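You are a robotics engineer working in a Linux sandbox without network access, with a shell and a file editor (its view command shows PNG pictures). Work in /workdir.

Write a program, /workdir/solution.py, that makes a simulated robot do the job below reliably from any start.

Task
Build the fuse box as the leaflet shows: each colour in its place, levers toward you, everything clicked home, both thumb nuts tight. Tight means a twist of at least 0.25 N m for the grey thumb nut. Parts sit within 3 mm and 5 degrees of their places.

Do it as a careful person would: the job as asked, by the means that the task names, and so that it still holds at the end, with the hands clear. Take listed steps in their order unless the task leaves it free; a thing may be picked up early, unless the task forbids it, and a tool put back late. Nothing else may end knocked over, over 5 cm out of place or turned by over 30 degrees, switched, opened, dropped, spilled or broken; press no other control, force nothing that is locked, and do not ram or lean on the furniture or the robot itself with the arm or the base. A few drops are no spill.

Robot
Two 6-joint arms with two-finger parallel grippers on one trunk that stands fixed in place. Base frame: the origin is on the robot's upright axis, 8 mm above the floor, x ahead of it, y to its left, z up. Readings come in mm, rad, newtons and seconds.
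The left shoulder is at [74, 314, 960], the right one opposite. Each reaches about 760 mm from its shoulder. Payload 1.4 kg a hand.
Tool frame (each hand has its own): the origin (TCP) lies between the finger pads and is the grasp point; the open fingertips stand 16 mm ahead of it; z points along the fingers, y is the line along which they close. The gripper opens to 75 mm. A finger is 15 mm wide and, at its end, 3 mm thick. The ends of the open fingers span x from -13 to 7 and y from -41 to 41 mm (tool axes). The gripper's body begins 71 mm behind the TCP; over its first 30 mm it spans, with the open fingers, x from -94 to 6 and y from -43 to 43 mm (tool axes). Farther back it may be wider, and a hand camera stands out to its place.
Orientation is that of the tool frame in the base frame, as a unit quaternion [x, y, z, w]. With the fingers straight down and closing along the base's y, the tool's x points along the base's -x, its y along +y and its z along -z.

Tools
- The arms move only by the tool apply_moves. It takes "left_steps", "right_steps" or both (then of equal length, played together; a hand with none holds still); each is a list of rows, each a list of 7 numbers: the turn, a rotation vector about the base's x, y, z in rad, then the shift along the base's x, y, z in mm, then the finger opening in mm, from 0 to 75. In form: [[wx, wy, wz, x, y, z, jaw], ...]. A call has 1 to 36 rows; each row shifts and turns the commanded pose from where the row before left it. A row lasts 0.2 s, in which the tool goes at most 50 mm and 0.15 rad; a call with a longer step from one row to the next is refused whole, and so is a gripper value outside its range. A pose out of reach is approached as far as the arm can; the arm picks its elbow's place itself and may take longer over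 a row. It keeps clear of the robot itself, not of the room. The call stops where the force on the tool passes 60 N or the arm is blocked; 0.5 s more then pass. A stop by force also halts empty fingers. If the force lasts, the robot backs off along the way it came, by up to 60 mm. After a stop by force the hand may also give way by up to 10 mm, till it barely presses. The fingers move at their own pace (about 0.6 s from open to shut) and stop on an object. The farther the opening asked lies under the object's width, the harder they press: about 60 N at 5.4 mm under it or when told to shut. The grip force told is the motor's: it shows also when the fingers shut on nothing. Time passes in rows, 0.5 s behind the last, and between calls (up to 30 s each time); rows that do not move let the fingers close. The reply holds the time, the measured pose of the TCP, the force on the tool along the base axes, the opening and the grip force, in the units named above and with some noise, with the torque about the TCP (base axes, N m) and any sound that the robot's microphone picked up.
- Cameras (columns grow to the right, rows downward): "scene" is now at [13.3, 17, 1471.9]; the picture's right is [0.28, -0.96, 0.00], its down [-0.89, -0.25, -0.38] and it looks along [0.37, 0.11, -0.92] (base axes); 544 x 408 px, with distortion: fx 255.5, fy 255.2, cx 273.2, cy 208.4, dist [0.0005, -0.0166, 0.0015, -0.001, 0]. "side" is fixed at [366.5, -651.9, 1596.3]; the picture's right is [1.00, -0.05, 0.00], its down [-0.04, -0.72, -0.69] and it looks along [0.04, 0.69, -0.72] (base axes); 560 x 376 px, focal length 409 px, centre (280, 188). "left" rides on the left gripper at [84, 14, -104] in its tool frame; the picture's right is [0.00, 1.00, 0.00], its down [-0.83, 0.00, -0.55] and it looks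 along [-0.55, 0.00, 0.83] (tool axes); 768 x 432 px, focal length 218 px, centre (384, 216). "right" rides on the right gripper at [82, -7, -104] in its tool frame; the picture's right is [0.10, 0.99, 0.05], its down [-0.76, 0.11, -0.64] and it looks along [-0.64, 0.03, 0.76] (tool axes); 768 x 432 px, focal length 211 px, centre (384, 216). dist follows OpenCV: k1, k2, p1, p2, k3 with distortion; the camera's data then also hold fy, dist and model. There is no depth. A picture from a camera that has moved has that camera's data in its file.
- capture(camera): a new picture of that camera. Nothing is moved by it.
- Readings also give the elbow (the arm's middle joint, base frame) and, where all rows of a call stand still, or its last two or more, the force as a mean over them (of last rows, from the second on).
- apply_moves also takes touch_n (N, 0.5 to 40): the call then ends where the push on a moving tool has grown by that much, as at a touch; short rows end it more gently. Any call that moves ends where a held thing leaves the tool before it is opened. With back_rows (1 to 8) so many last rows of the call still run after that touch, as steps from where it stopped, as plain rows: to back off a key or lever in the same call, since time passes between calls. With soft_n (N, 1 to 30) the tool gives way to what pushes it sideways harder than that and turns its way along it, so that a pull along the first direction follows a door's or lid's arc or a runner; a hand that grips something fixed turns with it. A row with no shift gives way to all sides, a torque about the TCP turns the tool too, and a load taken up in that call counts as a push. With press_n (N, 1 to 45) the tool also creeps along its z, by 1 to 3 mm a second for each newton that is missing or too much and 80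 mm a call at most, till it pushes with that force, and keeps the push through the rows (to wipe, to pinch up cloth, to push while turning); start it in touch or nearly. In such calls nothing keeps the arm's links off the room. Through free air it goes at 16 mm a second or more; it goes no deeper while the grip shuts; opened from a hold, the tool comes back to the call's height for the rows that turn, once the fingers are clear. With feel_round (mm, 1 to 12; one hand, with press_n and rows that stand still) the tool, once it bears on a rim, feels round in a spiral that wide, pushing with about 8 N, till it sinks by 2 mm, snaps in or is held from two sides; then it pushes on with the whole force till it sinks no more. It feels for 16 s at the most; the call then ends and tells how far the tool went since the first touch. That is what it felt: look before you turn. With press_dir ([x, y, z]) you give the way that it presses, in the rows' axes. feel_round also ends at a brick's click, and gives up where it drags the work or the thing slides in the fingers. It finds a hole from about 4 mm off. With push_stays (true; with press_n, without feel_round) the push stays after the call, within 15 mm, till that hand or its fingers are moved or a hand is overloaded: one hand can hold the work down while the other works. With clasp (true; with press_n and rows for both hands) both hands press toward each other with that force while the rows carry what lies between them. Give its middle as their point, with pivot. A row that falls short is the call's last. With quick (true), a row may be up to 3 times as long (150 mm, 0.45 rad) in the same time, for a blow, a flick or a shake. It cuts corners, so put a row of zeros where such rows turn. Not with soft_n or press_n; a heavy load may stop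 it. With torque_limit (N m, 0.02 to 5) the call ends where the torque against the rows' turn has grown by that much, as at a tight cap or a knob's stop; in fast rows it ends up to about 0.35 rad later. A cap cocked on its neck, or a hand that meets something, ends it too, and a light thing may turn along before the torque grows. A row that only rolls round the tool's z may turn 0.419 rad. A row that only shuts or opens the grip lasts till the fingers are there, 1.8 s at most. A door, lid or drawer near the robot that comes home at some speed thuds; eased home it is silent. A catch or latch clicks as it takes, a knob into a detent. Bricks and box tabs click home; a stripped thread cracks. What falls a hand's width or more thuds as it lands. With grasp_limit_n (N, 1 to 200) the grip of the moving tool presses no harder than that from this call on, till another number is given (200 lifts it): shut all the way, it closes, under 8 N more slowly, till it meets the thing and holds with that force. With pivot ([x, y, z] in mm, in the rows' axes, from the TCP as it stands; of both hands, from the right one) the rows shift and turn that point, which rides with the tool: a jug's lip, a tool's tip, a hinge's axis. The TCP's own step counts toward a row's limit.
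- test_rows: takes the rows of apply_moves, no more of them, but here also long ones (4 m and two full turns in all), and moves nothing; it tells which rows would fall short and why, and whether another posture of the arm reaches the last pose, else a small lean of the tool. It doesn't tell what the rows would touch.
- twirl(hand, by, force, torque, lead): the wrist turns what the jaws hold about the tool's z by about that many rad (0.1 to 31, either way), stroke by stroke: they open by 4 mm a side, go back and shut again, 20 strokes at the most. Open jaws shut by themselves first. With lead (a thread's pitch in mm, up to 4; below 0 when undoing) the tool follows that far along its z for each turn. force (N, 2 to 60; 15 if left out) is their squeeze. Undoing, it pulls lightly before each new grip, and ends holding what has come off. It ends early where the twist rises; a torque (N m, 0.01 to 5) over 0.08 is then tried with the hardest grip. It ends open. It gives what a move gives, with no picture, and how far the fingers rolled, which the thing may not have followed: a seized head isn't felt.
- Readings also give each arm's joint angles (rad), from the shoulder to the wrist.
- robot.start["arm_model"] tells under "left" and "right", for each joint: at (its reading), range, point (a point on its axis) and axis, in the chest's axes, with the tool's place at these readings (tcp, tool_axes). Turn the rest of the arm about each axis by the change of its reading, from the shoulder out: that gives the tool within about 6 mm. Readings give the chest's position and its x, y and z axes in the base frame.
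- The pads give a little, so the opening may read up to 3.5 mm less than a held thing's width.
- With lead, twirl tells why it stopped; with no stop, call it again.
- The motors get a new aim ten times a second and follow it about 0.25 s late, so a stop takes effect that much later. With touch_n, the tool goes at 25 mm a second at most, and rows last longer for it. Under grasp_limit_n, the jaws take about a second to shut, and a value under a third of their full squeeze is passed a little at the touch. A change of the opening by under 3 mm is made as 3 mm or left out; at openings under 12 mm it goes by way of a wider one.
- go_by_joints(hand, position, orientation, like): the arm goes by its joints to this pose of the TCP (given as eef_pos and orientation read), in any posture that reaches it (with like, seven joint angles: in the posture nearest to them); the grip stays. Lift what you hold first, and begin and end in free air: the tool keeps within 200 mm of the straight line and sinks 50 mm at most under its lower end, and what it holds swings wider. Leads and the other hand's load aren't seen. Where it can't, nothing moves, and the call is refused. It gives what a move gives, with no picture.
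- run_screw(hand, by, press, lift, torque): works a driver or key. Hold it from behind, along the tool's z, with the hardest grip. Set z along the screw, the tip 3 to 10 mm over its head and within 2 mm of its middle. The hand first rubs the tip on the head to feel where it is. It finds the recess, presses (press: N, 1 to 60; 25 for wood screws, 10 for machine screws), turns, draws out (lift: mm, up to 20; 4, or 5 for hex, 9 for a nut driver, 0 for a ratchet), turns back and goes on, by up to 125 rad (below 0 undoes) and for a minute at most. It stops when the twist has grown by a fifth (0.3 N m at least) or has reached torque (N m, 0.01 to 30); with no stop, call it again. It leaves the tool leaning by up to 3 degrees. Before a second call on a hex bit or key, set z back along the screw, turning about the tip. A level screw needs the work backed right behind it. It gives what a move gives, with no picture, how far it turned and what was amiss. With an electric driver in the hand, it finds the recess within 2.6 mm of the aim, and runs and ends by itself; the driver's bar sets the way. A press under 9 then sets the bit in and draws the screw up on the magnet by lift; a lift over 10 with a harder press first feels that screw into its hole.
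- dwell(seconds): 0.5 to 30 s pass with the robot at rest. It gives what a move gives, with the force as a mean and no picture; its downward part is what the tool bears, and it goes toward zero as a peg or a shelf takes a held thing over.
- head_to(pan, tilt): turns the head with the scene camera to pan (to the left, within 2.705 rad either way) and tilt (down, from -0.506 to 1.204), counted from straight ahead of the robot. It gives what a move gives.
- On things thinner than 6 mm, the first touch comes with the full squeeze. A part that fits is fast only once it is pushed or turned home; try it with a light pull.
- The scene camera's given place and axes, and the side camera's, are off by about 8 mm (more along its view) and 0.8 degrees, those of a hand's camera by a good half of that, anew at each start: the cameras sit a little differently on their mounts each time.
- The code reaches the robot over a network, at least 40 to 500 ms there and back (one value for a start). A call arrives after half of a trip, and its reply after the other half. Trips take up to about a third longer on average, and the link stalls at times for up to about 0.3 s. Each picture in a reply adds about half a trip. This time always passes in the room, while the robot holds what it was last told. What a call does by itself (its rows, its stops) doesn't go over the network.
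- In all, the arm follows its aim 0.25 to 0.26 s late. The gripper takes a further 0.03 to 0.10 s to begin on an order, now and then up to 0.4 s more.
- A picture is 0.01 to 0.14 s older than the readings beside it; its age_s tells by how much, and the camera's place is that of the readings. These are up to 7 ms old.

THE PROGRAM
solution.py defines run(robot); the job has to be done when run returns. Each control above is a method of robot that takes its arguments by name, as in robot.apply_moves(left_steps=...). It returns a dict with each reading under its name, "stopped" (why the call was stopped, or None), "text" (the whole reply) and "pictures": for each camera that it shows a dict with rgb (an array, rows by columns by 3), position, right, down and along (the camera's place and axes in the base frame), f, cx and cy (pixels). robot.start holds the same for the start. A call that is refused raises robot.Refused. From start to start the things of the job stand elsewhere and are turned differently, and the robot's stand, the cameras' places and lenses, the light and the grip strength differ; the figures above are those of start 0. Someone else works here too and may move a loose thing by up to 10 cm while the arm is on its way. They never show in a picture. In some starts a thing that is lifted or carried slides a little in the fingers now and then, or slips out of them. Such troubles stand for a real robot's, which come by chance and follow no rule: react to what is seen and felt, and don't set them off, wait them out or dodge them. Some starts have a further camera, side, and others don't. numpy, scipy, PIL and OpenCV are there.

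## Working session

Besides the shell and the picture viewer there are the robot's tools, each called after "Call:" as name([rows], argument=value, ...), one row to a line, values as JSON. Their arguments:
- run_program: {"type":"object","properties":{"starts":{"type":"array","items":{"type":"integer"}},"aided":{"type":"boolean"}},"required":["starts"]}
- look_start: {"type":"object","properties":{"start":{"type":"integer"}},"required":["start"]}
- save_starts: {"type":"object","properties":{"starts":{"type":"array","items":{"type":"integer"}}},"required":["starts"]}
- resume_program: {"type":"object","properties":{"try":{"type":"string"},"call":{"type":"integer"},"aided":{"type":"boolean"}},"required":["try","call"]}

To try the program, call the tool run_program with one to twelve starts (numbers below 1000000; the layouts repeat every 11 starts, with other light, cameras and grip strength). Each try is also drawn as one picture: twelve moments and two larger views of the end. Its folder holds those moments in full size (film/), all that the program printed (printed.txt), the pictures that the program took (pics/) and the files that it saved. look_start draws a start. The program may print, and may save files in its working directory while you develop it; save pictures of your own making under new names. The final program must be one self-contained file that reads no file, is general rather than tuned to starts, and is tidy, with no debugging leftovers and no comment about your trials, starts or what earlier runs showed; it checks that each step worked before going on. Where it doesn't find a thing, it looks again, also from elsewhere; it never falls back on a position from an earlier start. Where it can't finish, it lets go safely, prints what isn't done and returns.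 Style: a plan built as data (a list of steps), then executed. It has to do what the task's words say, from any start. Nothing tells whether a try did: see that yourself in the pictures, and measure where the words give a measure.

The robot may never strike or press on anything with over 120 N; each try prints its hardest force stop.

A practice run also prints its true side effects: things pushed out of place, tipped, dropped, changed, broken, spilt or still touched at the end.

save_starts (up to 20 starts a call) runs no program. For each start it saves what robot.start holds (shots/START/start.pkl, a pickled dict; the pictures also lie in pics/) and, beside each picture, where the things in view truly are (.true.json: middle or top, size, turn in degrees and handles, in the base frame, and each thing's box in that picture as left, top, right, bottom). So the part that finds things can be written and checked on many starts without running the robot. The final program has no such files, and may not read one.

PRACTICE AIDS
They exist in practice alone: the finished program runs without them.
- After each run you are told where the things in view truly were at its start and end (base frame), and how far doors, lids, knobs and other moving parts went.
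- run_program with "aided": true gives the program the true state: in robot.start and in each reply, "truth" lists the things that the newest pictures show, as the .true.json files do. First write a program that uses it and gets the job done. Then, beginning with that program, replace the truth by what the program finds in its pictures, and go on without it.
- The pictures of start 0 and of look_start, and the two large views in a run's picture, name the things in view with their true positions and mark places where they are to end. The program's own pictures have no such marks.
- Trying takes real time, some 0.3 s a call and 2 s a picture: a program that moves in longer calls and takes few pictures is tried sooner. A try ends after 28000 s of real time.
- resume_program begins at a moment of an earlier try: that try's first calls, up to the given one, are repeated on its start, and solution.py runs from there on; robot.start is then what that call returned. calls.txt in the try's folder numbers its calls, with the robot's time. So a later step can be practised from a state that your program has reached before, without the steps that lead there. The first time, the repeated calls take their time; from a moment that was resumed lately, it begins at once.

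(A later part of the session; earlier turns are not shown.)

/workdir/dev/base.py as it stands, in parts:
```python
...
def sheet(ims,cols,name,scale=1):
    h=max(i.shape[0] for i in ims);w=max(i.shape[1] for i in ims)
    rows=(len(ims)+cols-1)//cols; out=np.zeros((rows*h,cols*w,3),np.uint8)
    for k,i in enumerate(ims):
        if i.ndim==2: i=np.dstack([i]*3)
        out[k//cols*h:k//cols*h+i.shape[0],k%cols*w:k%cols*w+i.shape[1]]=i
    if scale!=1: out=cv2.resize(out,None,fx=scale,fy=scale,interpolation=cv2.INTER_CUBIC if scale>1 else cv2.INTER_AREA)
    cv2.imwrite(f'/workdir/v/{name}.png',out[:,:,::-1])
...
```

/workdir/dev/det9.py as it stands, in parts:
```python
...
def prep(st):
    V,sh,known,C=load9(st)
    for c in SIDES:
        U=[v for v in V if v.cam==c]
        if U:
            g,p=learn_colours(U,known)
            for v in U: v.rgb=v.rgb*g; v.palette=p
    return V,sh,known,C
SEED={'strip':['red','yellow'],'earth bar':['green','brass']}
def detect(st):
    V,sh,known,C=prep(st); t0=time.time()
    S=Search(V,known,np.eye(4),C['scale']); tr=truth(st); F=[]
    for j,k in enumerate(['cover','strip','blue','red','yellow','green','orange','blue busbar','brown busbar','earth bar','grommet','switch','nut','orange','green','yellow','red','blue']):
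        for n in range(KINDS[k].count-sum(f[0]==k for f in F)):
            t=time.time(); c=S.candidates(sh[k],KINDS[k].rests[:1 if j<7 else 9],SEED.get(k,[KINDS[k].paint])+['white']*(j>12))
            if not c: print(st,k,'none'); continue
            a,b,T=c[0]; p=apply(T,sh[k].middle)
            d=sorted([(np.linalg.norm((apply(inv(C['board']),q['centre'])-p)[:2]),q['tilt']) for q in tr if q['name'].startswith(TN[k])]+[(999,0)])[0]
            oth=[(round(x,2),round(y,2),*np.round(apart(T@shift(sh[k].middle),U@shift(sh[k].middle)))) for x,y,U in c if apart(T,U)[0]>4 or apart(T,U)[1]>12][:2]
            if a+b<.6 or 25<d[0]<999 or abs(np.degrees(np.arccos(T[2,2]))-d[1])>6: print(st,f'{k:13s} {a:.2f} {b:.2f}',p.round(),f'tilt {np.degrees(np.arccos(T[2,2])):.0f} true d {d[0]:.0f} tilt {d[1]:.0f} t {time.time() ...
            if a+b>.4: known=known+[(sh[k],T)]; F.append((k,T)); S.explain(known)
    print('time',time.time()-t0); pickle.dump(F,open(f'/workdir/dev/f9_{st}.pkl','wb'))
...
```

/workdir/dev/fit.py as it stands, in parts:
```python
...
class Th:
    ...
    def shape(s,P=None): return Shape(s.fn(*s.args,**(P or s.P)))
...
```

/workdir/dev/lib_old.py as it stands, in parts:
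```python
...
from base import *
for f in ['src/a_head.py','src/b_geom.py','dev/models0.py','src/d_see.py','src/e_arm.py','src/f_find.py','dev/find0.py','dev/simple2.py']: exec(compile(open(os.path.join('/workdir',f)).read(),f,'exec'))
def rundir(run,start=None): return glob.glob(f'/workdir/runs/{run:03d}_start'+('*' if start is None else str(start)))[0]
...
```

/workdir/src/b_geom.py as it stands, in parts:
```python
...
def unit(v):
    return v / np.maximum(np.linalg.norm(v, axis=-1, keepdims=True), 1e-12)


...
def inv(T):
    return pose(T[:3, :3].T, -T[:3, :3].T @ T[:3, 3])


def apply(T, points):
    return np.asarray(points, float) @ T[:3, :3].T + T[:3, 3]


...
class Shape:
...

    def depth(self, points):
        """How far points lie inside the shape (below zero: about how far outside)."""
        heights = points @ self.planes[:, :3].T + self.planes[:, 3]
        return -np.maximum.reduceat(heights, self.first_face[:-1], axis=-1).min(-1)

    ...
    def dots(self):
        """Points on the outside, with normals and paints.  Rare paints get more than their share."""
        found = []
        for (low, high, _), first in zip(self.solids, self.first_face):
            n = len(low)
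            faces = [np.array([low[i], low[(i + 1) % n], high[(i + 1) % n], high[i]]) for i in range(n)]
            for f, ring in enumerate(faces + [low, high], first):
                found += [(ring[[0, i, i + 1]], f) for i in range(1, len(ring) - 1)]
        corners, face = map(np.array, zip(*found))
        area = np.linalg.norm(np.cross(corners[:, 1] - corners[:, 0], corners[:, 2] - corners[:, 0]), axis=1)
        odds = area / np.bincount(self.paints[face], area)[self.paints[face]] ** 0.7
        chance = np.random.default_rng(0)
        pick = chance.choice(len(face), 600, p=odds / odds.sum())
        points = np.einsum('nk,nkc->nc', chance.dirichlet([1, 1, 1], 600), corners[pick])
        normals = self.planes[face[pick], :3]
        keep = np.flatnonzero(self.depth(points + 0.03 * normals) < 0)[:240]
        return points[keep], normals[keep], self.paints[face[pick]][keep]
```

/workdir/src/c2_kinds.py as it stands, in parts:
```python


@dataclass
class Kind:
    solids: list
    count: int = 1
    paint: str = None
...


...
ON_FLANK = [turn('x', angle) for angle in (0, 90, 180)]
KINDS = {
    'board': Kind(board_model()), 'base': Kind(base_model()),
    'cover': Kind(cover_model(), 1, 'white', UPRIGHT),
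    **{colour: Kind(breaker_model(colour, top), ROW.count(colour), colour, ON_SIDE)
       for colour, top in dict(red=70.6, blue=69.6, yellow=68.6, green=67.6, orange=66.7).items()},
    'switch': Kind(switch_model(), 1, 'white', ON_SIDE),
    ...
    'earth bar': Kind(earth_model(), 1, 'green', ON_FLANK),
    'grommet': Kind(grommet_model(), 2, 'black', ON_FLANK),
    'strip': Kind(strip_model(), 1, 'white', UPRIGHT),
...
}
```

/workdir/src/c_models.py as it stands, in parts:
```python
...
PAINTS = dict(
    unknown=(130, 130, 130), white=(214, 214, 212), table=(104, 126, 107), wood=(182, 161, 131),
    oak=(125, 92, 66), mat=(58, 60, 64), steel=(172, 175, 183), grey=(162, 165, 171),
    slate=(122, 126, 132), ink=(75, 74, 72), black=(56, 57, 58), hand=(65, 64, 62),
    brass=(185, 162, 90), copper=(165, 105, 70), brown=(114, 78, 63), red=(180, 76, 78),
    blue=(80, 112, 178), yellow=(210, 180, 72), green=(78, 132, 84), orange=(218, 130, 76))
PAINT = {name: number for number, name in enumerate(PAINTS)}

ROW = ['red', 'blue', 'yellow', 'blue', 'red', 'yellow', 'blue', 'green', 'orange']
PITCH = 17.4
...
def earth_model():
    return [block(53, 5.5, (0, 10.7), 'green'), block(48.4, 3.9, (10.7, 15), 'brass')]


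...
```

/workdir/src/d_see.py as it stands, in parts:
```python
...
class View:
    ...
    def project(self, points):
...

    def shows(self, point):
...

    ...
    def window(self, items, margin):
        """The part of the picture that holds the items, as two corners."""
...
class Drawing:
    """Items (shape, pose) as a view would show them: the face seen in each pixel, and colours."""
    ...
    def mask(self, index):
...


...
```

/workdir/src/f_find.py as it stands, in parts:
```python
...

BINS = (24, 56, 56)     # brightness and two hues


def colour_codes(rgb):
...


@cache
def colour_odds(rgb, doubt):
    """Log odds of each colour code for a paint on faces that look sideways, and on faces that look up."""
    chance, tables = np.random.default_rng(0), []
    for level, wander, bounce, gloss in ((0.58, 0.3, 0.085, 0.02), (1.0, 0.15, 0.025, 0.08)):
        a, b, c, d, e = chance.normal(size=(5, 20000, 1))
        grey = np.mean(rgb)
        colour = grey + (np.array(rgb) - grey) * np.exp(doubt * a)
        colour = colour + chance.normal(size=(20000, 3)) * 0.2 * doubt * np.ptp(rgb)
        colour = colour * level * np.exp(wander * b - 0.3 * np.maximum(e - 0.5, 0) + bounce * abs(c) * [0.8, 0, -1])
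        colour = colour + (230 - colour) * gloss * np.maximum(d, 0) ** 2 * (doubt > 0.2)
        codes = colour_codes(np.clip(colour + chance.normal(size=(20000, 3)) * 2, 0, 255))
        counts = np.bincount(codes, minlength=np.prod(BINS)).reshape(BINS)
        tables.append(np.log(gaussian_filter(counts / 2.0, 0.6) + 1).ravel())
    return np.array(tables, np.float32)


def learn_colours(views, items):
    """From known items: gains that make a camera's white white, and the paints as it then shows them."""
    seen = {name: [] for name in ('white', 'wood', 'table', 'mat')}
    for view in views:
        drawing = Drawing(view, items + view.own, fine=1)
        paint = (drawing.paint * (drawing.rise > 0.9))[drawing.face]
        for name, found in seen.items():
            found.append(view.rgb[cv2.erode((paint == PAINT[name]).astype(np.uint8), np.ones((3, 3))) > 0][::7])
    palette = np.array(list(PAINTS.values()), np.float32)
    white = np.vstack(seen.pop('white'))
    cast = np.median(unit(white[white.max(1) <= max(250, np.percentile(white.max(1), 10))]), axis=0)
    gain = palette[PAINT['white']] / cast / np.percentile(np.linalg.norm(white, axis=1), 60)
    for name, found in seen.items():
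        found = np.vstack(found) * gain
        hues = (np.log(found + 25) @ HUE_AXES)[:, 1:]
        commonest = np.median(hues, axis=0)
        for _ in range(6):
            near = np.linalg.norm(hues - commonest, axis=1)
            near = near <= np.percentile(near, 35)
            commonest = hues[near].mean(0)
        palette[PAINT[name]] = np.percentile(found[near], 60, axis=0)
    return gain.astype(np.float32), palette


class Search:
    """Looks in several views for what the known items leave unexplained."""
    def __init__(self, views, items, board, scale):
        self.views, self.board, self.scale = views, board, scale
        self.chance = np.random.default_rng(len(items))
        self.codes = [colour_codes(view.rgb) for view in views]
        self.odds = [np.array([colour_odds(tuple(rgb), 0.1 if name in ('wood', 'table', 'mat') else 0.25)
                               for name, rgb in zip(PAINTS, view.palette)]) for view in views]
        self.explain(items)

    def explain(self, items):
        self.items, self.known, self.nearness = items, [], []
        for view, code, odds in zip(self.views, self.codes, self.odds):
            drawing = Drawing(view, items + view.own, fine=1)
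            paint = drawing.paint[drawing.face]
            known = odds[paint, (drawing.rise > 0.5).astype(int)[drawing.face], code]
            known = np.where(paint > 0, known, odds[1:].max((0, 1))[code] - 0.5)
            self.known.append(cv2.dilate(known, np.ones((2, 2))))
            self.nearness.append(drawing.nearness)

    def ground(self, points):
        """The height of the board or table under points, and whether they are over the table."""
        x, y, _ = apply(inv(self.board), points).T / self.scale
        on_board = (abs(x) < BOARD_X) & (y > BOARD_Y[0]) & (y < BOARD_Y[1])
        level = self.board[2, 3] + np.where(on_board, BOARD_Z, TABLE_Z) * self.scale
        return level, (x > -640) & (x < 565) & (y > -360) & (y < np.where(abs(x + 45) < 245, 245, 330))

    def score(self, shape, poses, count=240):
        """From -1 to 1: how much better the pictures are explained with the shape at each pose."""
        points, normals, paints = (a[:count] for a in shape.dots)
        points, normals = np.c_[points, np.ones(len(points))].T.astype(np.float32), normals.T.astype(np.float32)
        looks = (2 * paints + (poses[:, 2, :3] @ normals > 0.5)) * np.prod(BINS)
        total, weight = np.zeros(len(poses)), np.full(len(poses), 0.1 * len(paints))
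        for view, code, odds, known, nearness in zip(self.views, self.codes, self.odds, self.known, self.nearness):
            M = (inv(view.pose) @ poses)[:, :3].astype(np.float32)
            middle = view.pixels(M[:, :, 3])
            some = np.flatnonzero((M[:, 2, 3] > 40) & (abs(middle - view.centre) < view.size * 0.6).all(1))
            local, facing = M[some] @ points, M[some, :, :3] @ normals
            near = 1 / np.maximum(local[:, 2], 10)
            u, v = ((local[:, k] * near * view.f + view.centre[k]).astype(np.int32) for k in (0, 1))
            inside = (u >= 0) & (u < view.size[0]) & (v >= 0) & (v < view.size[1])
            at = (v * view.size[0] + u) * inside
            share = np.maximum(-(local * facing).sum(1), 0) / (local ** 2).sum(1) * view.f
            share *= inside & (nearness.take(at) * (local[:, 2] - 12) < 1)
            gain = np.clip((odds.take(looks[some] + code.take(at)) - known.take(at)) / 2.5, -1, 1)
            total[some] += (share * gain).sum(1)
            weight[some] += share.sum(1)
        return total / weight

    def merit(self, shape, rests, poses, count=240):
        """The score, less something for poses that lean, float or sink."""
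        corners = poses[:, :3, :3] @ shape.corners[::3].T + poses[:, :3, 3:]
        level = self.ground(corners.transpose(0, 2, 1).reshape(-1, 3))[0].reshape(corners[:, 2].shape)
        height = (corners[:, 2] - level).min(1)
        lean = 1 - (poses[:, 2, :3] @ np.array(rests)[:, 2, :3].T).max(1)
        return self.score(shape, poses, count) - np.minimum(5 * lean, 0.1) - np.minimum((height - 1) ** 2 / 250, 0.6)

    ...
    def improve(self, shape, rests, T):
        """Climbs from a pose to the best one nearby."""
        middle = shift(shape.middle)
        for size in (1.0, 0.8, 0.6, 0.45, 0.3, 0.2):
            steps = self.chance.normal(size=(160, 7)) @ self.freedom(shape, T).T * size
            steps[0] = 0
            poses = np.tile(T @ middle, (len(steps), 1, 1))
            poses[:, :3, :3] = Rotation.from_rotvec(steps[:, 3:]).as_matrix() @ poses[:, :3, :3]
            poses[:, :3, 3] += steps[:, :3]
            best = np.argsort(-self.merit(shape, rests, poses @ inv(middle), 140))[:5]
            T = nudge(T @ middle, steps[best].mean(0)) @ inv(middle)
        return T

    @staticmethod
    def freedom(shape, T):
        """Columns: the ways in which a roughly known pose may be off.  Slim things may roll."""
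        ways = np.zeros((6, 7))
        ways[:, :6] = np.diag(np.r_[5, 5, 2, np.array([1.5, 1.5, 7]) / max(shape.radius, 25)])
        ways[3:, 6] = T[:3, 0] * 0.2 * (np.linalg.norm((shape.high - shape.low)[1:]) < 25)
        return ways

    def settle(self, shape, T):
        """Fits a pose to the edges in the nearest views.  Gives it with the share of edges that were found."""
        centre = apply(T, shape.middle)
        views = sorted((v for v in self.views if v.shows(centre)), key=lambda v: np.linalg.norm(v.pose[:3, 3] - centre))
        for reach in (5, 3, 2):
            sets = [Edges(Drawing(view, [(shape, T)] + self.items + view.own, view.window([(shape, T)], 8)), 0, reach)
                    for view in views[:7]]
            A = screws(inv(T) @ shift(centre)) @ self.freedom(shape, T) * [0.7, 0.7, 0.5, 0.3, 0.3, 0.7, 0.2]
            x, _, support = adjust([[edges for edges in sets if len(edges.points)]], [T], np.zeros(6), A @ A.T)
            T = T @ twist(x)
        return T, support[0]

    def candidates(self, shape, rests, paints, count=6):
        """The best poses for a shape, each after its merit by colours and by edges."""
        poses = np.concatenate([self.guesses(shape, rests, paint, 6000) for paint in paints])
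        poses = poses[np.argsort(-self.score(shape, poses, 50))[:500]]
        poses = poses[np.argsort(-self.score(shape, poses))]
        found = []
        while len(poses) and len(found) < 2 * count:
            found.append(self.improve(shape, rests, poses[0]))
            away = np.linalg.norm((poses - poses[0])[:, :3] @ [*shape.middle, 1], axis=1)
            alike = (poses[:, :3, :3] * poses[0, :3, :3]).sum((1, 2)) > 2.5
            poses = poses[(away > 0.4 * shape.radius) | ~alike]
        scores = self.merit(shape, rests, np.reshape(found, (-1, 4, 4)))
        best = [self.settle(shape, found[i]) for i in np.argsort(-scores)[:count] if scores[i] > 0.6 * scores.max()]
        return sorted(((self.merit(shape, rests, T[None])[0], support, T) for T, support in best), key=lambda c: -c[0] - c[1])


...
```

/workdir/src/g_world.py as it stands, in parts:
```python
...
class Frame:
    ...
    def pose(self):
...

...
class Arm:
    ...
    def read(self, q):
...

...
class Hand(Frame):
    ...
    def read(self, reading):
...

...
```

```bash
cd /workdir && export OMP_NUM_THREADS=1 && cat >> dev/det9.py <<'E'
def closeups(V,known,shape,T,n=3,W=500,H=220):
    ims=[]; c=apply(T,shape.middle)
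    U=[]
    for v in V:
        if v.shows(c):
            d=Drawing(v,[(shape,T)]+known+v.own,v.window([(shape,T)],8)); U.append((-d.mask(0).sum(),len(U),v,d))
    for _,_,v,d in sorted(U)[:n]:
        h,w=d.rgb.shape[:2]; s=min(W/w,H/h); x,y=d.low
        ims.append(np.vstack([cv2.resize(np.clip(a,0,255).astype(np.uint8)[::-1,::-1],None,fx=s,fy=s,interpolation=cv2.INTER_CUBIC) for a in (v.rgb[y:y+h,x:x+w]*1.2,d.rgb*1.2)]))
    return ims
E
cat > /tmp/a.py <<'E'
__name__='x'; exec(open('/workdir/dev/det9.py').read())
ims=[]
for st,ks in ((4,['earth bar','brown busbar']),(7,['brown busbar'])):
    V,sh,known,C=prep(st); G=pickle.load(open(f'/workdir/dev/col{st}.pkl','rb'))[1]
    S=Search(V,known,np.eye(4),C['scale'])
    for k,T,s in G:
        if k in ks: ims+=closeups(V,known,sh[k],T); print(k,S.score(sh[k],T[None]),s,T[:3].round(2))
sheet(ims,3,'a')
E
python3 /tmp/a.py
```

```text
earth bar [-0.085] 0.3660800847327616 [[ -0.97  -0.26  -0.01 214.27]
 [  0.26  -0.97  -0.02 -59.12]
 [ -0.    -0.02   1.    -1.84]]
brown busbar [0.315] 0.5773798762581462 [[  1.     0.     0.    -0.69]
 [ -0.     1.     0.02 131.56]
 [ -0.    -0.02   1.     9.61]]
brown busbar [0.285] 0.6147428980534443 [[  1.     0.    -0.01   1.21]
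 [ -0.     1.     0.   128.13]
 [  0.01  -0.     1.     8.1 ]]
```

View /workdir/v/a.png

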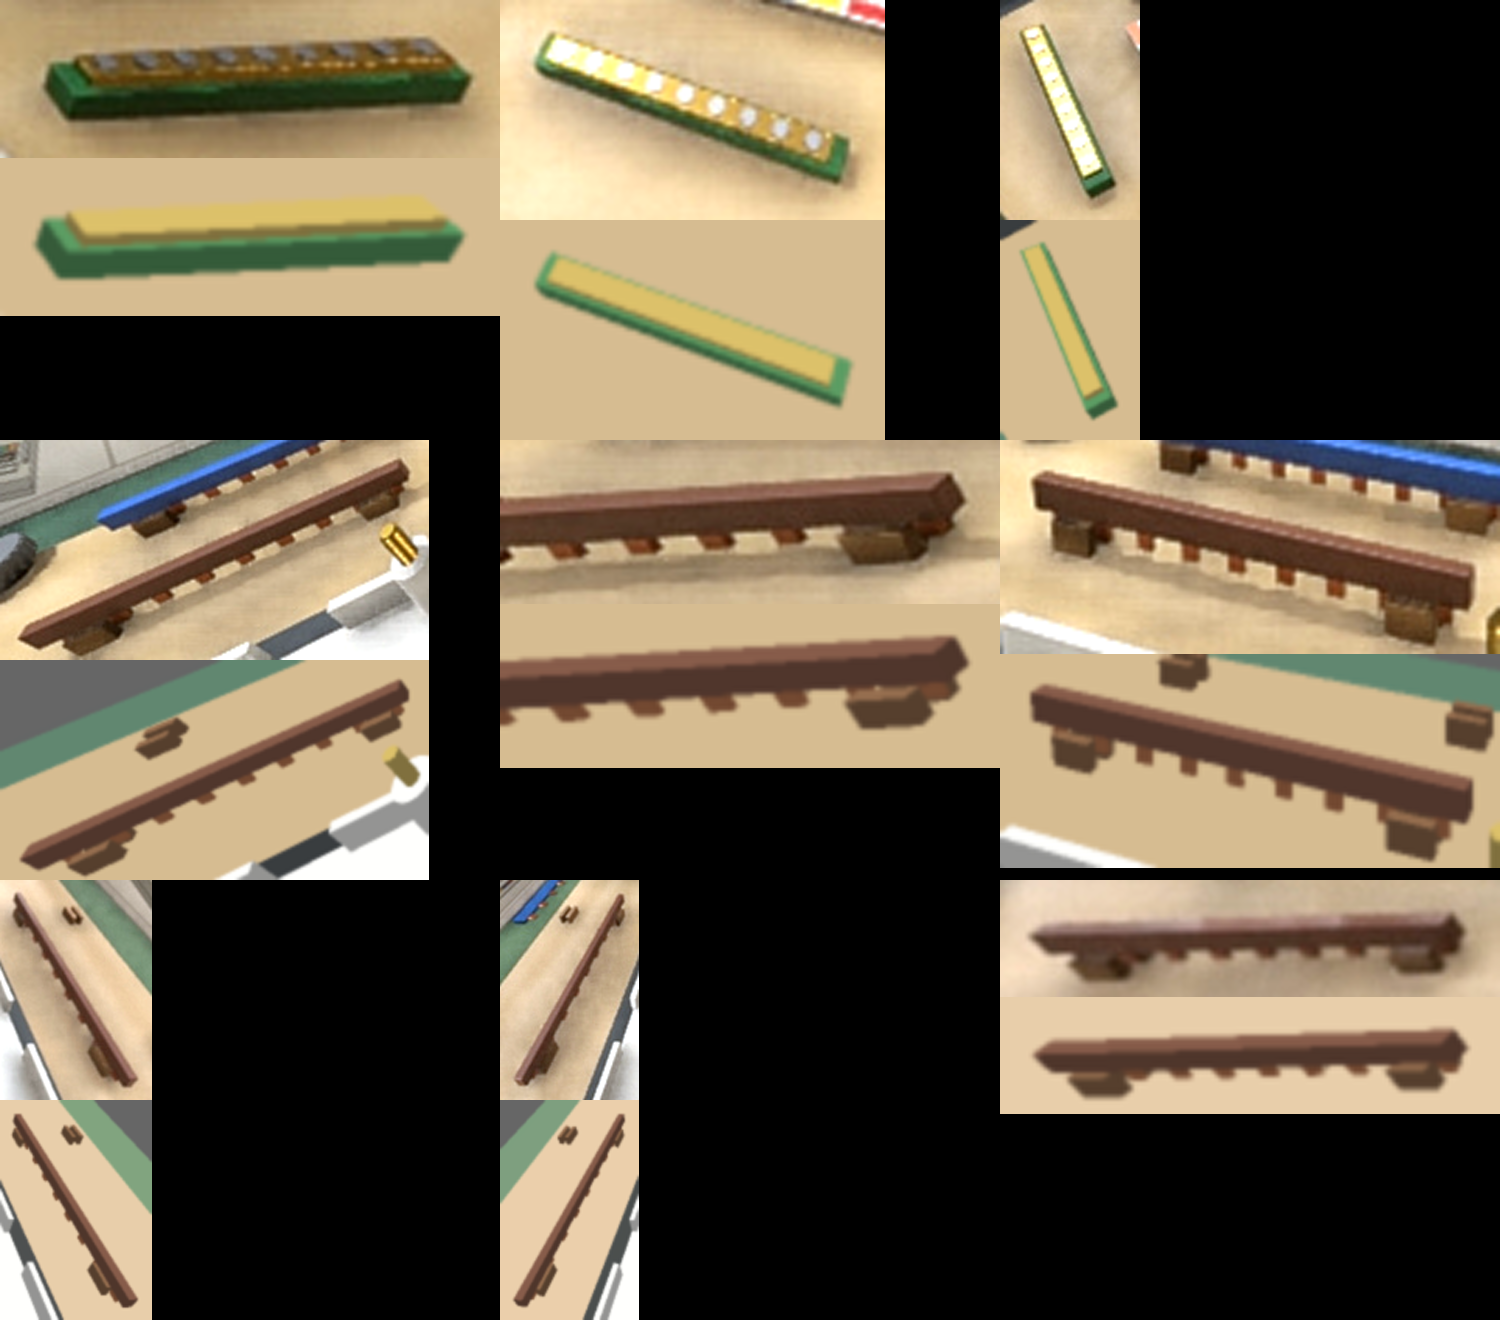

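```bash
cd /workdir && export OMP_NUM_THREADS=1 && python3 - <<'E'
s=open('src/f_find.py').read()
s=s.replace("(poses[:, 2, :3] @ normals > 0.5)","(poses[:, 2, :3] @ normals > 0.7)").replace("(drawing.rise > 0.5)","(drawing.rise > 0.7)")
s=s.replace("size=(160, 7)) @ self.freedom(shape, T).T * size","size=(160, 6)) * self.freedom(shape) * size")
a=s.index("    @staticmethod\n    def freedom"); b=s.index("    def settle")
s=s[:a]+'''    @staticmethod
    def freedom(shape):
        """How far a roughly known pose may be off."""
        return np.r_[5, 5, 2, np.array([2, 2, 7]) / max(shape.radius, 20)]

'''+s[b:]
s=s.replace("@ self.freedom(shape, T) * [0.7, 0.7, 0.5, 0.3, 0.3, 0.7, 0.2]","* self.freedom(shape) * 0.7")
s=s.replace('''        poses = poses[np.argsort(-self.score(shape, poses, 50))[:500]]
''','''        for other, T in self.items:
            if other.radius < 200:
                centres = apply(inv(T), poses[:, :3] @ [*shape.middle, 1])
                poses = poses[(abs(centres - other.middle) > other.high - other.middle - 8).any(1)]
        poses = poses[np.argsort(-self.score(shape, poses, 50))[:500]]
''')
open('src/f_find.py','w').write(s)
s=open('src/c_models.py').read()
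s=s.replace("orange=(218, 130, 76))","orange=(218, 130, 76),\n    fir=(58, 106, 62))").replace("(0, 10.7), 'green')","(0, 10.7), 'fir')")
s=s.replace("PAINT = {name: number for number, name in enumerate(PAINTS)}\n","PAINT = {name: number for number, name in enumerate(PAINTS)}\nSHINY = [PAINT['brass'], PAINT['steel']]\n")
open('src/c_models.py','w').write(s)
s=open('src/b_geom.py').read()
s=s.replace("        chance = np.random.default_rng(0)\n        pick","        odds *= ~np.isin(self.paints[face], SHINY)\n        chance = np.random.default_rng(0)\n        pick").replace("\n\n\n    def depth","\n\n    def depth").replace("Points on the outside,","Matt points on the outside,")
open('src/b_geom.py','w').write(s)
s=open('src/c2_kinds.py').read()
s=s.replace("'black', ON_FLANK)","'black', ON_FLANK[:2])")
open('src/c2_kinds.py','w').write(s)
s=open('dev/det9.py').read()
s=s.replace("['green','brass']","['fir']").replace("        for n in range(KINDS[k].count-sum","        if len(V)<12 and k in('strip','grommet','earth bar'): continue\n        for n in range(KINDS[k].count-sum").replace("if a+b>.4:","if a+b>.4 and b>.15:")
open('dev/det9.py','w').write(s)
E
(python3 dev/det9.py 4 5 9 0 2 8 > /tmp/o1 & python3 dev/det9.py 7 10 1 6 > /tmp/o2; wait); cat /tmp/o1 /tmp/o2
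```

```text
4 orange none
4 earth bar none
time 21.787588357925415
5 red           0.26 0.28 [-225.  -54.   32.] tilt 0 true d 14 tilt 0 t 0.5 []
5 yellow        0.20 0.27 [-310.  -54.   30.] tilt 0 true d 13 tilt 0 t 0.8 [[0.15, 0.26, 108.0, 1.0], [0.18, 0.23, 138.0, 172.0]]
5 blue busbar   0.27 0.30 [-17. 225. -10.] tilt 95 true d 25 tilt 90 t 0.9 [[0.11, 0.22, 33.0, 1.0]]
5 brown busbar  0.26 0.30 [-74. 157.  -1.] tilt 91 true d 38 tilt 90 t 0.8 []
5 earth bar     0.13 0.07 [ 252. -331.   -4.] tilt 179 true d 250 tilt 0 t 0.4 [[0.11, 0.07, 15.0, 177.0], [0.11, 0.07, 26.0, 1.0]]
5 grommet       0.51 0.03 [ 504. -327.   -1.] tilt 1 true d 306 tilt 0 t 0.4 [[0.48, 0.04, 11.0, 94.0], [0.48, 0.04, 8.0, 159.0]]
5 grommet       0.50 0.05 [ 505. -328.   -3.] tilt 90 true d 308 tilt 0 t 0.4 [[0.52, 0.03, 3.0, 90.0], [0.47, 0.04, 7.0, 32.0]]
5 switch        -0.03 0.41 [-396.  114.   13.] tilt 90 true d 20 tilt 90 t 0.6 []
time 17.80044984817505
9 strip         0.20 0.35 [352. -33.   2.] tilt 0 true d 999 tilt 0 t 0.8 []
9 red           0.19 0.33 [-284.  -53.   33.] tilt 1 true d 6 tilt 0 t 0.7 []
9 blue busbar   0.32 0.26 [ 43. 214.  -6.] tilt 90 true d 9 tilt 90 t 1.2 [[0.22, 0.25, 13.0, 1.0], [0.24, 0.23, 15.0, 1.0]]
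9 earth bar none
time 21.587528467178345
0 green         0.22 0.35 [-226.   37.   31.] tilt 0 true d 15 tilt 0 t 0.3 []
0 brown busbar  0.09 0.44 [ -6. 142.   4.] tilt 4 true d 18 tilt 4 t 0.5 [[-0.1, 0.32, 7.0, 180.0]]
time 9.209017992019653
time 9.276496887207031
time 10.233070850372314
7 earth bar     0.31 0.40 [224. -95.   2.] tilt 178 true d 16 tilt 90 t 0.7 [[0.29, 0.41, 3.0, 90.0], [0.17, 0.4, 0.0, 180.0]]
time 23.189709663391113
10 brown busbar  0.20 0.20 [302. 193.   1.] tilt 88 true d 329 tilt 7 t 1.0 [[0.23, 0.16, 25.0, 2.0], [0.18, 0.13, 26.0, 3.0]]
10 earth bar none
time 21.203312635421753
1 orange        0.02 0.02 [-316. -123.   24.] tilt 2 true d 9 tilt 97 t 0.3 []
time 9.530206203460693
6 yellow        0.28 0.26 [-279.   81.   31.] tilt 1 true d 10 tilt 0 t 0.3 []
6 orange none
6 blue busbar   0.23 0.30 [  1. 190.   9.] tilt 1 true d 8 tilt 0 t 0.7 [[0.17, 0.3, 0.0, 180.0], [0.18, 0.14, 6.0, 180.0]]
6 brown busbar  0.11 0.41 [ 15. 146.   7.] tilt 3 true d 8 tilt 4 t 0.5 [[0.05, 0.41, 0.0, 180.0]]
6 switch        0.24 0.07 [-330.  -85.   14.] tilt 89 true d 266 tilt 90 t 0.5 [[0.25, 0.06, 13.0, 88.0], [0.22, 0.06, 5.0, 13.0]]
time 9.609644651412964
```

```bash
cd /workdir && export OMP_NUM_THREADS=1 && cat > /tmp/a.py <<'E'
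__name__='x'; exec(open('/workdir/dev/det9.py').read())
ims=[]
for st,n in ((5,4),(6,3),(10,11)):
    V,sh,known,C=prep(st)
    S=Search(V,known,np.eye(4),C['scale']); v=V[n]; print(v.palette[2:6].round().tolist())
    best=S.odds[n][1:].max(1)[:,S.codes[n]]
    pal=np.array(list(PAINTS.values()),np.uint8)[1:][best.argmax(0)]
    un=best.max(0)>S.known[n]+1.5
    pal[~un]=(255,0,255)
    ims+=[np.clip(v.rgb,0,255).astype(np.uint8)[::-1,::-1][120:],pal[::-1,::-1][120:]]
sheet(ims,2,'a')
E
python3 /tmp/a.py
```

```text
[[93.0, 122.0, 105.0], [198.0, 175.0, 130.0], [125.0, 92.0, 66.0], [48.0, 52.0, 53.0]]
[[120.0, 147.0, 123.0], [186.0, 168.0, 137.0], [125.0, 92.0, 66.0], [56.0, 59.0, 60.0]]
[[89.0, 112.0, 91.0], [169.0, 145.0, 120.0], [125.0, 92.0, 66.0], [55.0, 57.0, 58.0]]
```

View /workdir/v/a.png

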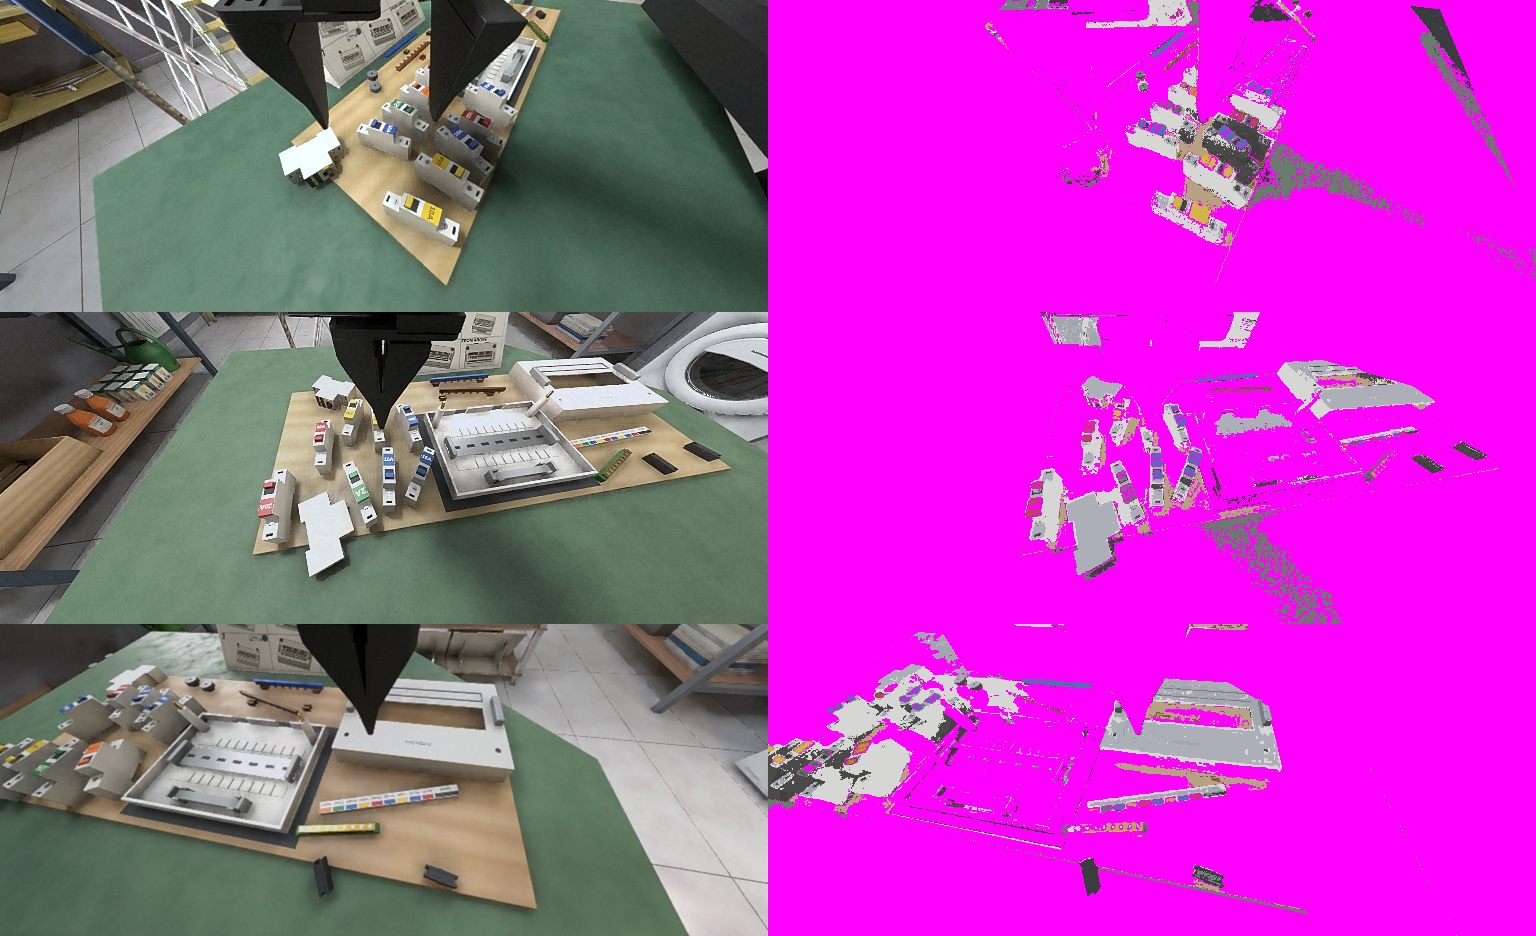

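```bash
cd /workdir && export OMP_NUM_THREADS=1 && python3 - <<'E'
s=open('src/f_find.py').read()
a=s.index("@cache\ndef colour_odds"); b=s.index("def learn_colours")
s=s[:a]+'''@cache
def colour_odds(name, rgb):
    """Log odds of each colour code for a paint on faces that look sideways, and on faces that look up."""
    chance, tables, ground = np.random.default_rng(0), [], name in GROUND
    doubt, shadow = (0.1, 0.65) if ground else (0.25, 0.3)
    for level, wander, bounce, gloss in ((0.56, 0.33, 0.085 if name == 'white' else 0.14, 0.02), (1, 0.17, 0.02, 0.08)):
        a, b, c, d, e = chance.normal(size=(5, 20000, 1))
        colour = np.mean(rgb) + (rgb - np.mean(rgb)) * np.exp(doubt * a)
        colour += chance.normal(size=colour.shape) * 0.2 * doubt * np.ptp(rgb)
        warmth = (bounce * abs(c) + 0.02 * np.roll(c, 1) - 0.01) * [0.8, 0, -1]
        colour *= level * np.exp(wander * b - shadow * np.maximum(e - 0.3, 0) + warmth)
        colour += (230 - colour) * gloss * np.maximum(d, 0) ** 2 * (not ground)
        codes = colour_codes(np.clip(colour + chance.normal(size=colour.shape) * 2, 0, 255))
        density = gaussian_filter(np.bincount(codes, minlength=np.prod(BINS)).reshape(BINS).astype(float), 0.7)
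        tables.append(np.log(60 * density / density.max() + 1).ravel())
    return np.array(tables, np.float32)


'''+s[b:]
s=s.replace("BINS = (24, 56, 56)     # brightness and two hues\n","BINS = (24, 56, 56)     # brightness and two hues\nGROUND = ('wood', 'table', 'mat')\n").replace("for name in ('white', 'wood', 'table', 'mat')}","for name in ('white',) + GROUND}")
s=s.replace('''[np.array([colour_odds(tuple(rgb), 0.1 if name in ('wood', 'table', 'mat') else 0.25)
                               for name, rgb in zip(PAINTS, view.palette)]) for view in views]''','''[np.array([colour_odds(name, tuple(rgb)) for name, rgb in zip(PAINTS, view.palette)])
                     for view in views]''')
s=s.replace("self.known.append(cv2.dilate(known, np.ones((2, 2))))","self.known.append(np.maximum(known, 0.7))").replace("(local[:, 2] - 12)","(local[:, 2] - 6)")
s=s.replace('''        found = []
        while len(poses) and len(found) < 2 * count:
            found.append(self.improve(shape, rests, poses[0]))
            away = np.linalg.norm((poses - poses[0])[:, :3] @ [*shape.middle, 1], axis=1)
            alike = (poses[:, :3, :3] * poses[0, :3, :3]).sum((1, 2)) > 2.5
            poses = poses[(away > 0.4 * shape.radius) | ~alike]
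''','''        found, tried = [], np.zeros(len(poses))
        while len(poses) and len(found) < 2 * count:
            found.append(self.improve(shape, rests, poses[0]))
            away = np.linalg.norm((poses - poses[0])[:, :3] @ [*shape.middle, 1], axis=1)
            alike = (poses[:, :3, :3] * poses[0, :3, :3]).sum((1, 2)) > 2.5
            tried += away < 50
            keep = ((away > 0.4 * shape.radius) | ~alike) & (tried < 5)
            poses, tried = poses[keep], tried[keep]
''').replace("count=6):","count=8):").replace("if scores[i] > 0.6 * scores.max()]","if scores[i] > 0]")
s=s.replace("(x > -640) & (x < 565) & (y > -360)","(x > -620) & (x < 560) & (y > -330)")
open('src/f_find.py','w').write(s)
s=open('dev/det9.py').read()
s=s.replace("v.rgb=v.rgb*g;","v.rgb=np.minimum(v.rgb*g,255*g.min());")
open('dev/det9.py','w').write(s)
E
(python3 dev/det9.py 4 5 9 0 2 8 > /tmp/o1 & python3 dev/det9.py 7 10 1 6 > /tmp/o2; wait); cat /tmp/o1 /tmp/o2
```

```text
4 yellow        0.30 0.28 [-279.  -65.   33.] tilt 3 true d 13 tilt 0 t 0.9 [[0.15, 0.25, 110.0, 132.0], [0.09, 0.18, 2.0, 179.0]]
4 orange none
4 earth bar none
4 grommet       0.53 0.07 [374. 174.  11.] tilt 6 true d 254 tilt 0 t 1.2 [[0.53, 0.06, 12.0, 128.0], [0.5, 0.05, 13.0, 149.0]]
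time 27.696325540542603
5 blue          0.34 0.21 [-264.  -54.   31.] tilt 1 true d 13 tilt 0 t 0.6 [[0.15, 0.14, 0.0, 180.0], [0.15, 0.05, 14.0, 58.0]]
5 red           0.21 0.28 [-225.  -54.   32.] tilt 1 true d 14 tilt 0 t 0.5 [[-0.0, 0.18, 0.0, 180.0]]
5 yellow        0.21 0.28 [-310.  -54.   30.] tilt 0 true d 13 tilt 0 t 1.0 [[0.06, 0.26, 108.0, 1.0], [0.01, 0.18, 0.0, 180.0]]
5 green         0.22 0.33 [-264.   44.   29.] tilt 1 true d 18 tilt 0 t 0.7 [[0.04, 0.2, 1.0, 180.0]]
5 blue busbar   0.09 0.26 [-34. 225. -10.] tilt 94 true d 41 tilt 90 t 1.3 [[0.02, 0.25, 33.0, 1.0], [-0.01, 0.22, 17.0, 0.0]]
5 earth bar     0.05 0.19 [209. -70.   5.] tilt 3 true d 18 tilt 0 t 0.6 [[0.04, 0.07, 266.0, 175.0], [0.05, 0.04, 266.0, 152.0]]
5 grommet       0.49 0.04 [ 510. -329.   -2.] tilt 3 true d 312 tilt 0 t 0.7 [[0.47, 0.06, 12.0, 105.0], [0.49, 0.04, 4.0, 168.0]]
time 22.400383710861206
9 strip         0.21 0.35 [352. -33.   2.] tilt 0 true d 999 tilt 0 t 0.9 []
9 blue          0.35 0.25 [-315.  -54.   33.] tilt 1 true d 6 tilt 0 t 0.8 [[0.17, 0.16, 2.0, 180.0], [0.14, 0.09, 10.0, 147.0]]
9 red           0.16 0.33 [-284.  -53.   33.] tilt 1 true d 6 tilt 0 t 0.9 [[0.07, 0.22, 113.0, 16.0], [-0.0, 0.2, 0.0, 180.0]]
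9 blue busbar   0.13 0.37 [ 95. 207.  -8.] tilt 89 true d 44 tilt 90 t 1.4 [[0.22, 0.26, 52.0, 179.0], [0.05, 0.39, 34.0, 1.0]]
9 earth bar none
9 grommet       0.40 0.03 [291. 181.   7.] tilt 2 true d 262 tilt 0 t 1.0 [[0.37, 0.0, 38.0, 7.0], [0.27, 0.0, 10.0, 91.0]]
time 24.731576681137085
0 red           0.26 0.32 [-259.   51.   32.] tilt 1 true d 15 tilt 0 t 0.5 [[0.1, 0.18, 0.0, 180.0], [-0.03, 0.1, 21.0, 172.0]]
0 yellow        0.33 0.26 [-323.  -64.   34.] tilt 1 true d 15 tilt 0 t 0.4 [[0.29, 0.23, 3.0, 6.0], [0.09, 0.16, 1.0, 180.0]]
0 green         0.10 0.36 [-226.   37.   31.] tilt 0 true d 15 tilt 0 t 0.3 []
0 brown busbar  0.16 0.43 [ -6. 142.   4.] tilt 4 true d 18 tilt 4 t 1.0 [[0.12, 0.43, 0.0, 180.0], [0.09, 0.35, 34.0, 1.0]]
time 11.248131275177002
2 green         0.26 0.31 [-241.  -46.   32.] tilt 1 true d 9 tilt 0 t 0.4 [[0.04, 0.2, 0.0, 180.0], [0.04, 0.11, 5.0, 24.0]]
time 12.214914321899414
time 12.42936372756958
7 green         0.20 0.37 [-173.   43.   29.] tilt 1 true d 15 tilt 0 t 1.1 [[0.02, 0.22, 1.0, 180.0], [0.02, 0.22, 0.0, 180.0]]
7 earth bar     0.25 0.40 [224. -95.   2.] tilt 178 true d 16 tilt 90 t 0.9 [[0.24, 0.4, 3.0, 91.0], [0.12, 0.32, 5.0, 179.0]]
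time 26.741878986358643
10 red           0.23 0.31 [-278.   84.   32.] tilt 1 true d 6 tilt 0 t 0.7 [[0.04, 0.23, 161.0, 161.0], [0.07, 0.16, 0.0, 180.0]]
10 green         0.28 0.30 [-232.  -56.   31.] tilt 1 true d 6 tilt 0 t 0.7 [[0.21, 0.15, 1.0, 14.0], [0.08, 0.18, 0.0, 180.0]]
10 earth bar none
time 24.680248022079468
1 red           0.29 0.30 [-272.   79.   34.] tilt 2 true d 3 tilt 0 t 0.5 [[-0.0, 0.19, 2.0, 180.0], [0.07, 0.06, 18.0, 99.0]]
1 yellow        0.25 0.33 [-231.   47.   33.] tilt 0 true d 3 tilt 0 t 0.3 [[0.04, 0.2, 0.0, 180.0]]
1 green         0.24 0.33 [-367.  -45.   32.] tilt 1 true d 4 tilt 0 t 0.6 [[0.05, 0.21, 0.0, 180.0], [0.02, 0.04, 199.0, 49.0]]
1 orange none
time 12.315341234207153
6 yellow        0.31 0.27 [-234.   62.   31.] tilt 1 true d 10 tilt 0 t 0.8 [[0.27, 0.25, 48.0, 19.0], [0.1, 0.17, 0.0, 180.0]]
6 yellow        0.27 0.27 [-278.   80.   32.] tilt 2 true d 11 tilt 0 t 0.6 [[0.04, 0.17, 1.0, 179.0], [-0.02, 0.05, 25.0, 173.0]]
6 green         0.23 0.32 [-277.  -57.   33.] tilt 1 true d 10 tilt 0 t 0.4 [[0.07, 0.22, 0.0, 180.0], [0.12, 0.13, 2.0, 18.0]]
6 orange none
time 12.606960773468018
```

```bash
cd /workdir && export OMP_NUM_THREADS=1 && cat > /tmp/a.py <<'E'
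__name__='x'; exec(open('/workdir/dev/det9.py').read())
ims=[]
for st in (4,10,7):
    V,sh,known,C=prep(st); G=pickle.load(open(f'/workdir/dev/col{st}.pkl','rb'))[1]
    S=Search(V,known,np.eye(4),C['scale'])
    k,T,s=[g for g in G if g[0]=='earth bar'][0]; print(S.score(sh[k],T[None]),S.merit(sh[k],ON_FLANK,T[None]),T[:3,3])
    P,N,_=sh[k].dots; P=apply(T,P); N=N@T[:3,:3].T
    for i,v in enumerate(V):
        if not v.shows(T[:3,3]): continue
        f=(unit(v.pose[:3,3]-P)*N).sum(1)>.3; px=v.project(P).astype(int); f&=(px>=0).all(1)&(px<v.size).all(1)
        for up in (0,1):
            m=f&((N[:,2]>.7)==up)
            if m.sum()>3:
                u,w=px[m].T; print(st,i,up,m.sum(),np.median(v.rgb[w,u],0).round(),np.median(S.odds[i][PAINT['fir'],up][S.codes[i][w,u]]).round(1),np.median(S.known[i][w,u]).round(1),end=' | ')
        print()
E
python3 /tmp/a.py
```

```text
[-0.085] [-0.086] [214.267 -59.123  -1.837]
4 0 0 19 [43. 41. 19.] 0.3 0.7 | 4 0 1 36 [97. 81. 57.] 0.0 0.7 | 
4 1 0 4 [38. 56. 31.] 1.7 0.7 | 4 1 1 36 [137. 109.  77.] 0.0 0.7 | 
4 3 0 47 [48. 60. 33.] 1.0 0.7 | 4 3 1 36 [123. 113.  78.] 0.0 0.7 | 
4 4 0 4 [75. 93. 60.] 1.1 0.7 | 4 4 1 36 [129. 106.  87.] 0.0 0.7 | 
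4 9 0 66 [27. 40. 17.] 2.0 0.7 | 4 9 1 36 [72. 70. 40.] 0.0 0.7 | 
4 11 1 36 [131. 130.  74.] 0.0 0.7 | 
4 12 0 8 [32. 43. 16.] 0.4 0.7 | 4 12 1 36 [113. 108.  62.] 0.0 0.7 | 
[-0.198] [-0.203] [193.215 -66.906  -2.346]
10 0 0 8 [133. 131. 120.] 0.0 1.4 | 10 0 1 36 [116. 102.  65.] 0.0 0.7 | 
10 1 0 39 [110. 106.  81.] 0.0 0.7 | 10 1 1 36 [155. 147. 135.] 0.0 2.5 | 
10 2 1 17 [107. 103.  75.] 0.0 0.7 | 
10 3 0 8 [157. 155. 148.] 0.0 2.9 | 10 3 1 36 [113. 115.  74.] 0.0 0.7 | 
10 4 0 8 [185. 186. 183.] 0.0 3.4 | 10 4 1 36 [134. 120.  95.] 0.0 2.0 | 
10 9 0 8 [10. 26. 11.] 0.4 0.7 | 10 9 1 36 [56. 72. 40.] 0.0 0.7 | 
10 11 1 36 [61. 67. 45.] 0.0 0.7 | 
10 12 0 4 [43. 64. 30.] 2.4 0.7 | 10 12 1 36 [88. 92. 47.] 0.0 0.7 | 
[0.26] [0.244] [219.63  -98.495   3.459]
7 0 0 72 [39. 66. 34.] 2.6 0.7 | 7 0 1 62 [122. 156. 102.] 0.0 0.7 | 
7 1 0 72 [58. 65. 51.] 0.0 0.7 | 7 1 1 62 [116. 145.  96.] 0.0 0.7 | 
7 2 0 36 [35. 55. 29.] 3.3 0.7 | 7 2 1 29 [ 91. 156.  97.] 1.9 0.7 | 
7 3 0 72 [36. 69. 36.] 2.6 0.7 | 7 3 1 62 [112. 152. 100.] 0.5 0.7 | 
7 4 0 72 [39. 69. 37.] 2.8 0.7 | 7 4 1 62 [113. 139.  96.] 0.3 0.7 | 
7 7 0 35 [50. 69. 42.] 3.0 0.7 | 7 7 1 22 [142. 189. 128.] 0.0 0.7 | 
7 9 0 68 [34. 67. 37.] 2.9 0.7 | 7 9 1 62 [ 96. 159.  97.] 1.4 0.7 | 
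7 11 1 62 [103. 158. 105.] 1.4 0.7 | 
7 12 0 36 [151. 145.  86.] 0.0 0.7 | 7 12 1 62 [ 93. 154.  98.] 1.4 0.7 | 
```

```bash
cd /workdir && export OMP_NUM_THREADS=1 && python3 - <<'E'
s=open('src/f_find.py').read()
s=s.replace('''        codes = colour_codes(np.clip(colour''','''        if name == 'fir':       # it shows in thin lines only, which blend with what is around
            colour = colour * np.exp(0.3 * d) * 0.75 / level
            colour += (PAINTS['wood'] - colour) * np.clip(0.25 * np.roll(d, 1), 0, 0.45)
        codes = colour_codes(np.clip(colour''')
a=s.index("        for other, T in self.items:\n"); b=s.index("        poses = poses[np.argsort(-self.score(shape, poses, 50))")
s=s[:a]+"        poses = poses[self.in_the_open(shape, poses)]\n"+s[b:]
s=s.replace('''    def merit(self''','''    def in_the_open(self, shape, poses):
        centres = poses[:, :3] @ [*shape.middle, 1]
        return np.all([(abs(apply(inv(T), centres) - other.middle) > other.high - other.middle - 2).any(1)
                       for other, T in self.items if other.radius < 200], axis=0)

    def merit(self''')
s=s.replace("        scores = self.merit(shape, rests, np.reshape(found, (-1, 4, 4)))\n","        found = np.reshape(found, (-1, 4, 4))\n        scores = self.merit(shape, rests, found) * self.in_the_open(shape, found)\n")
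s=s.replace("key=lambda c: -c[0] - c[1])","key=lambda c: -c[0] - 2*c[1])")
open('src/f_find.py','w').write(s)
s=open('src/c_models.py').read()
s=s.replace("fir=(58, 106, 62)","fir=(70, 122, 68)")
open('src/c_models.py','w').write(s)
s=open('dev/det9.py').read()
s=s.replace("if a+b<.6 or","if a+2*b<.7 or").replace("if a+b>.4 and b>.15","if a+2*b>.45 and b>.13")
open('dev/det9.py','w').write(s)
E
(python3 dev/det9.py 4 5 9 0 2 8 > /tmp/o1 & python3 dev/det9.py 7 10 1 6 > /tmp/o2; wait); cat /tmp/o1 /tmp/o2 | grep -v time
```

```text
4 orange none
5 earth bar     0.19 0.19 [209. -70.   5.] tilt 3 true d 18 tilt 0 t 1.1 [[0.19, 0.19, 0.0, 180.0], [0.06, 0.04, 644.0, 177.0]]
5 grommet       0.36 0.23 [407.  -5.   4.] tilt 21 true d 25 tilt 25 t 0.6 [[0.49, 0.04, 340.0, 113.0], [0.49, 0.04, 339.0, 106.0]]
9 blue busbar   0.13 0.37 [ 95. 207.  -8.] tilt 89 true d 44 tilt 90 t 1.5 [[0.05, 0.39, 34.0, 1.0], [0.22, 0.26, 52.0, 179.0]]
10 earth bar     0.04 0.02 [-378.  151.    8.] tilt 178 true d 610 tilt 0 t 0.9 [[0.03, 0.02, 6.0, 92.0], [0.02, 0.01, 22.0, 167.0]]
1 orange none
6 orange none
```

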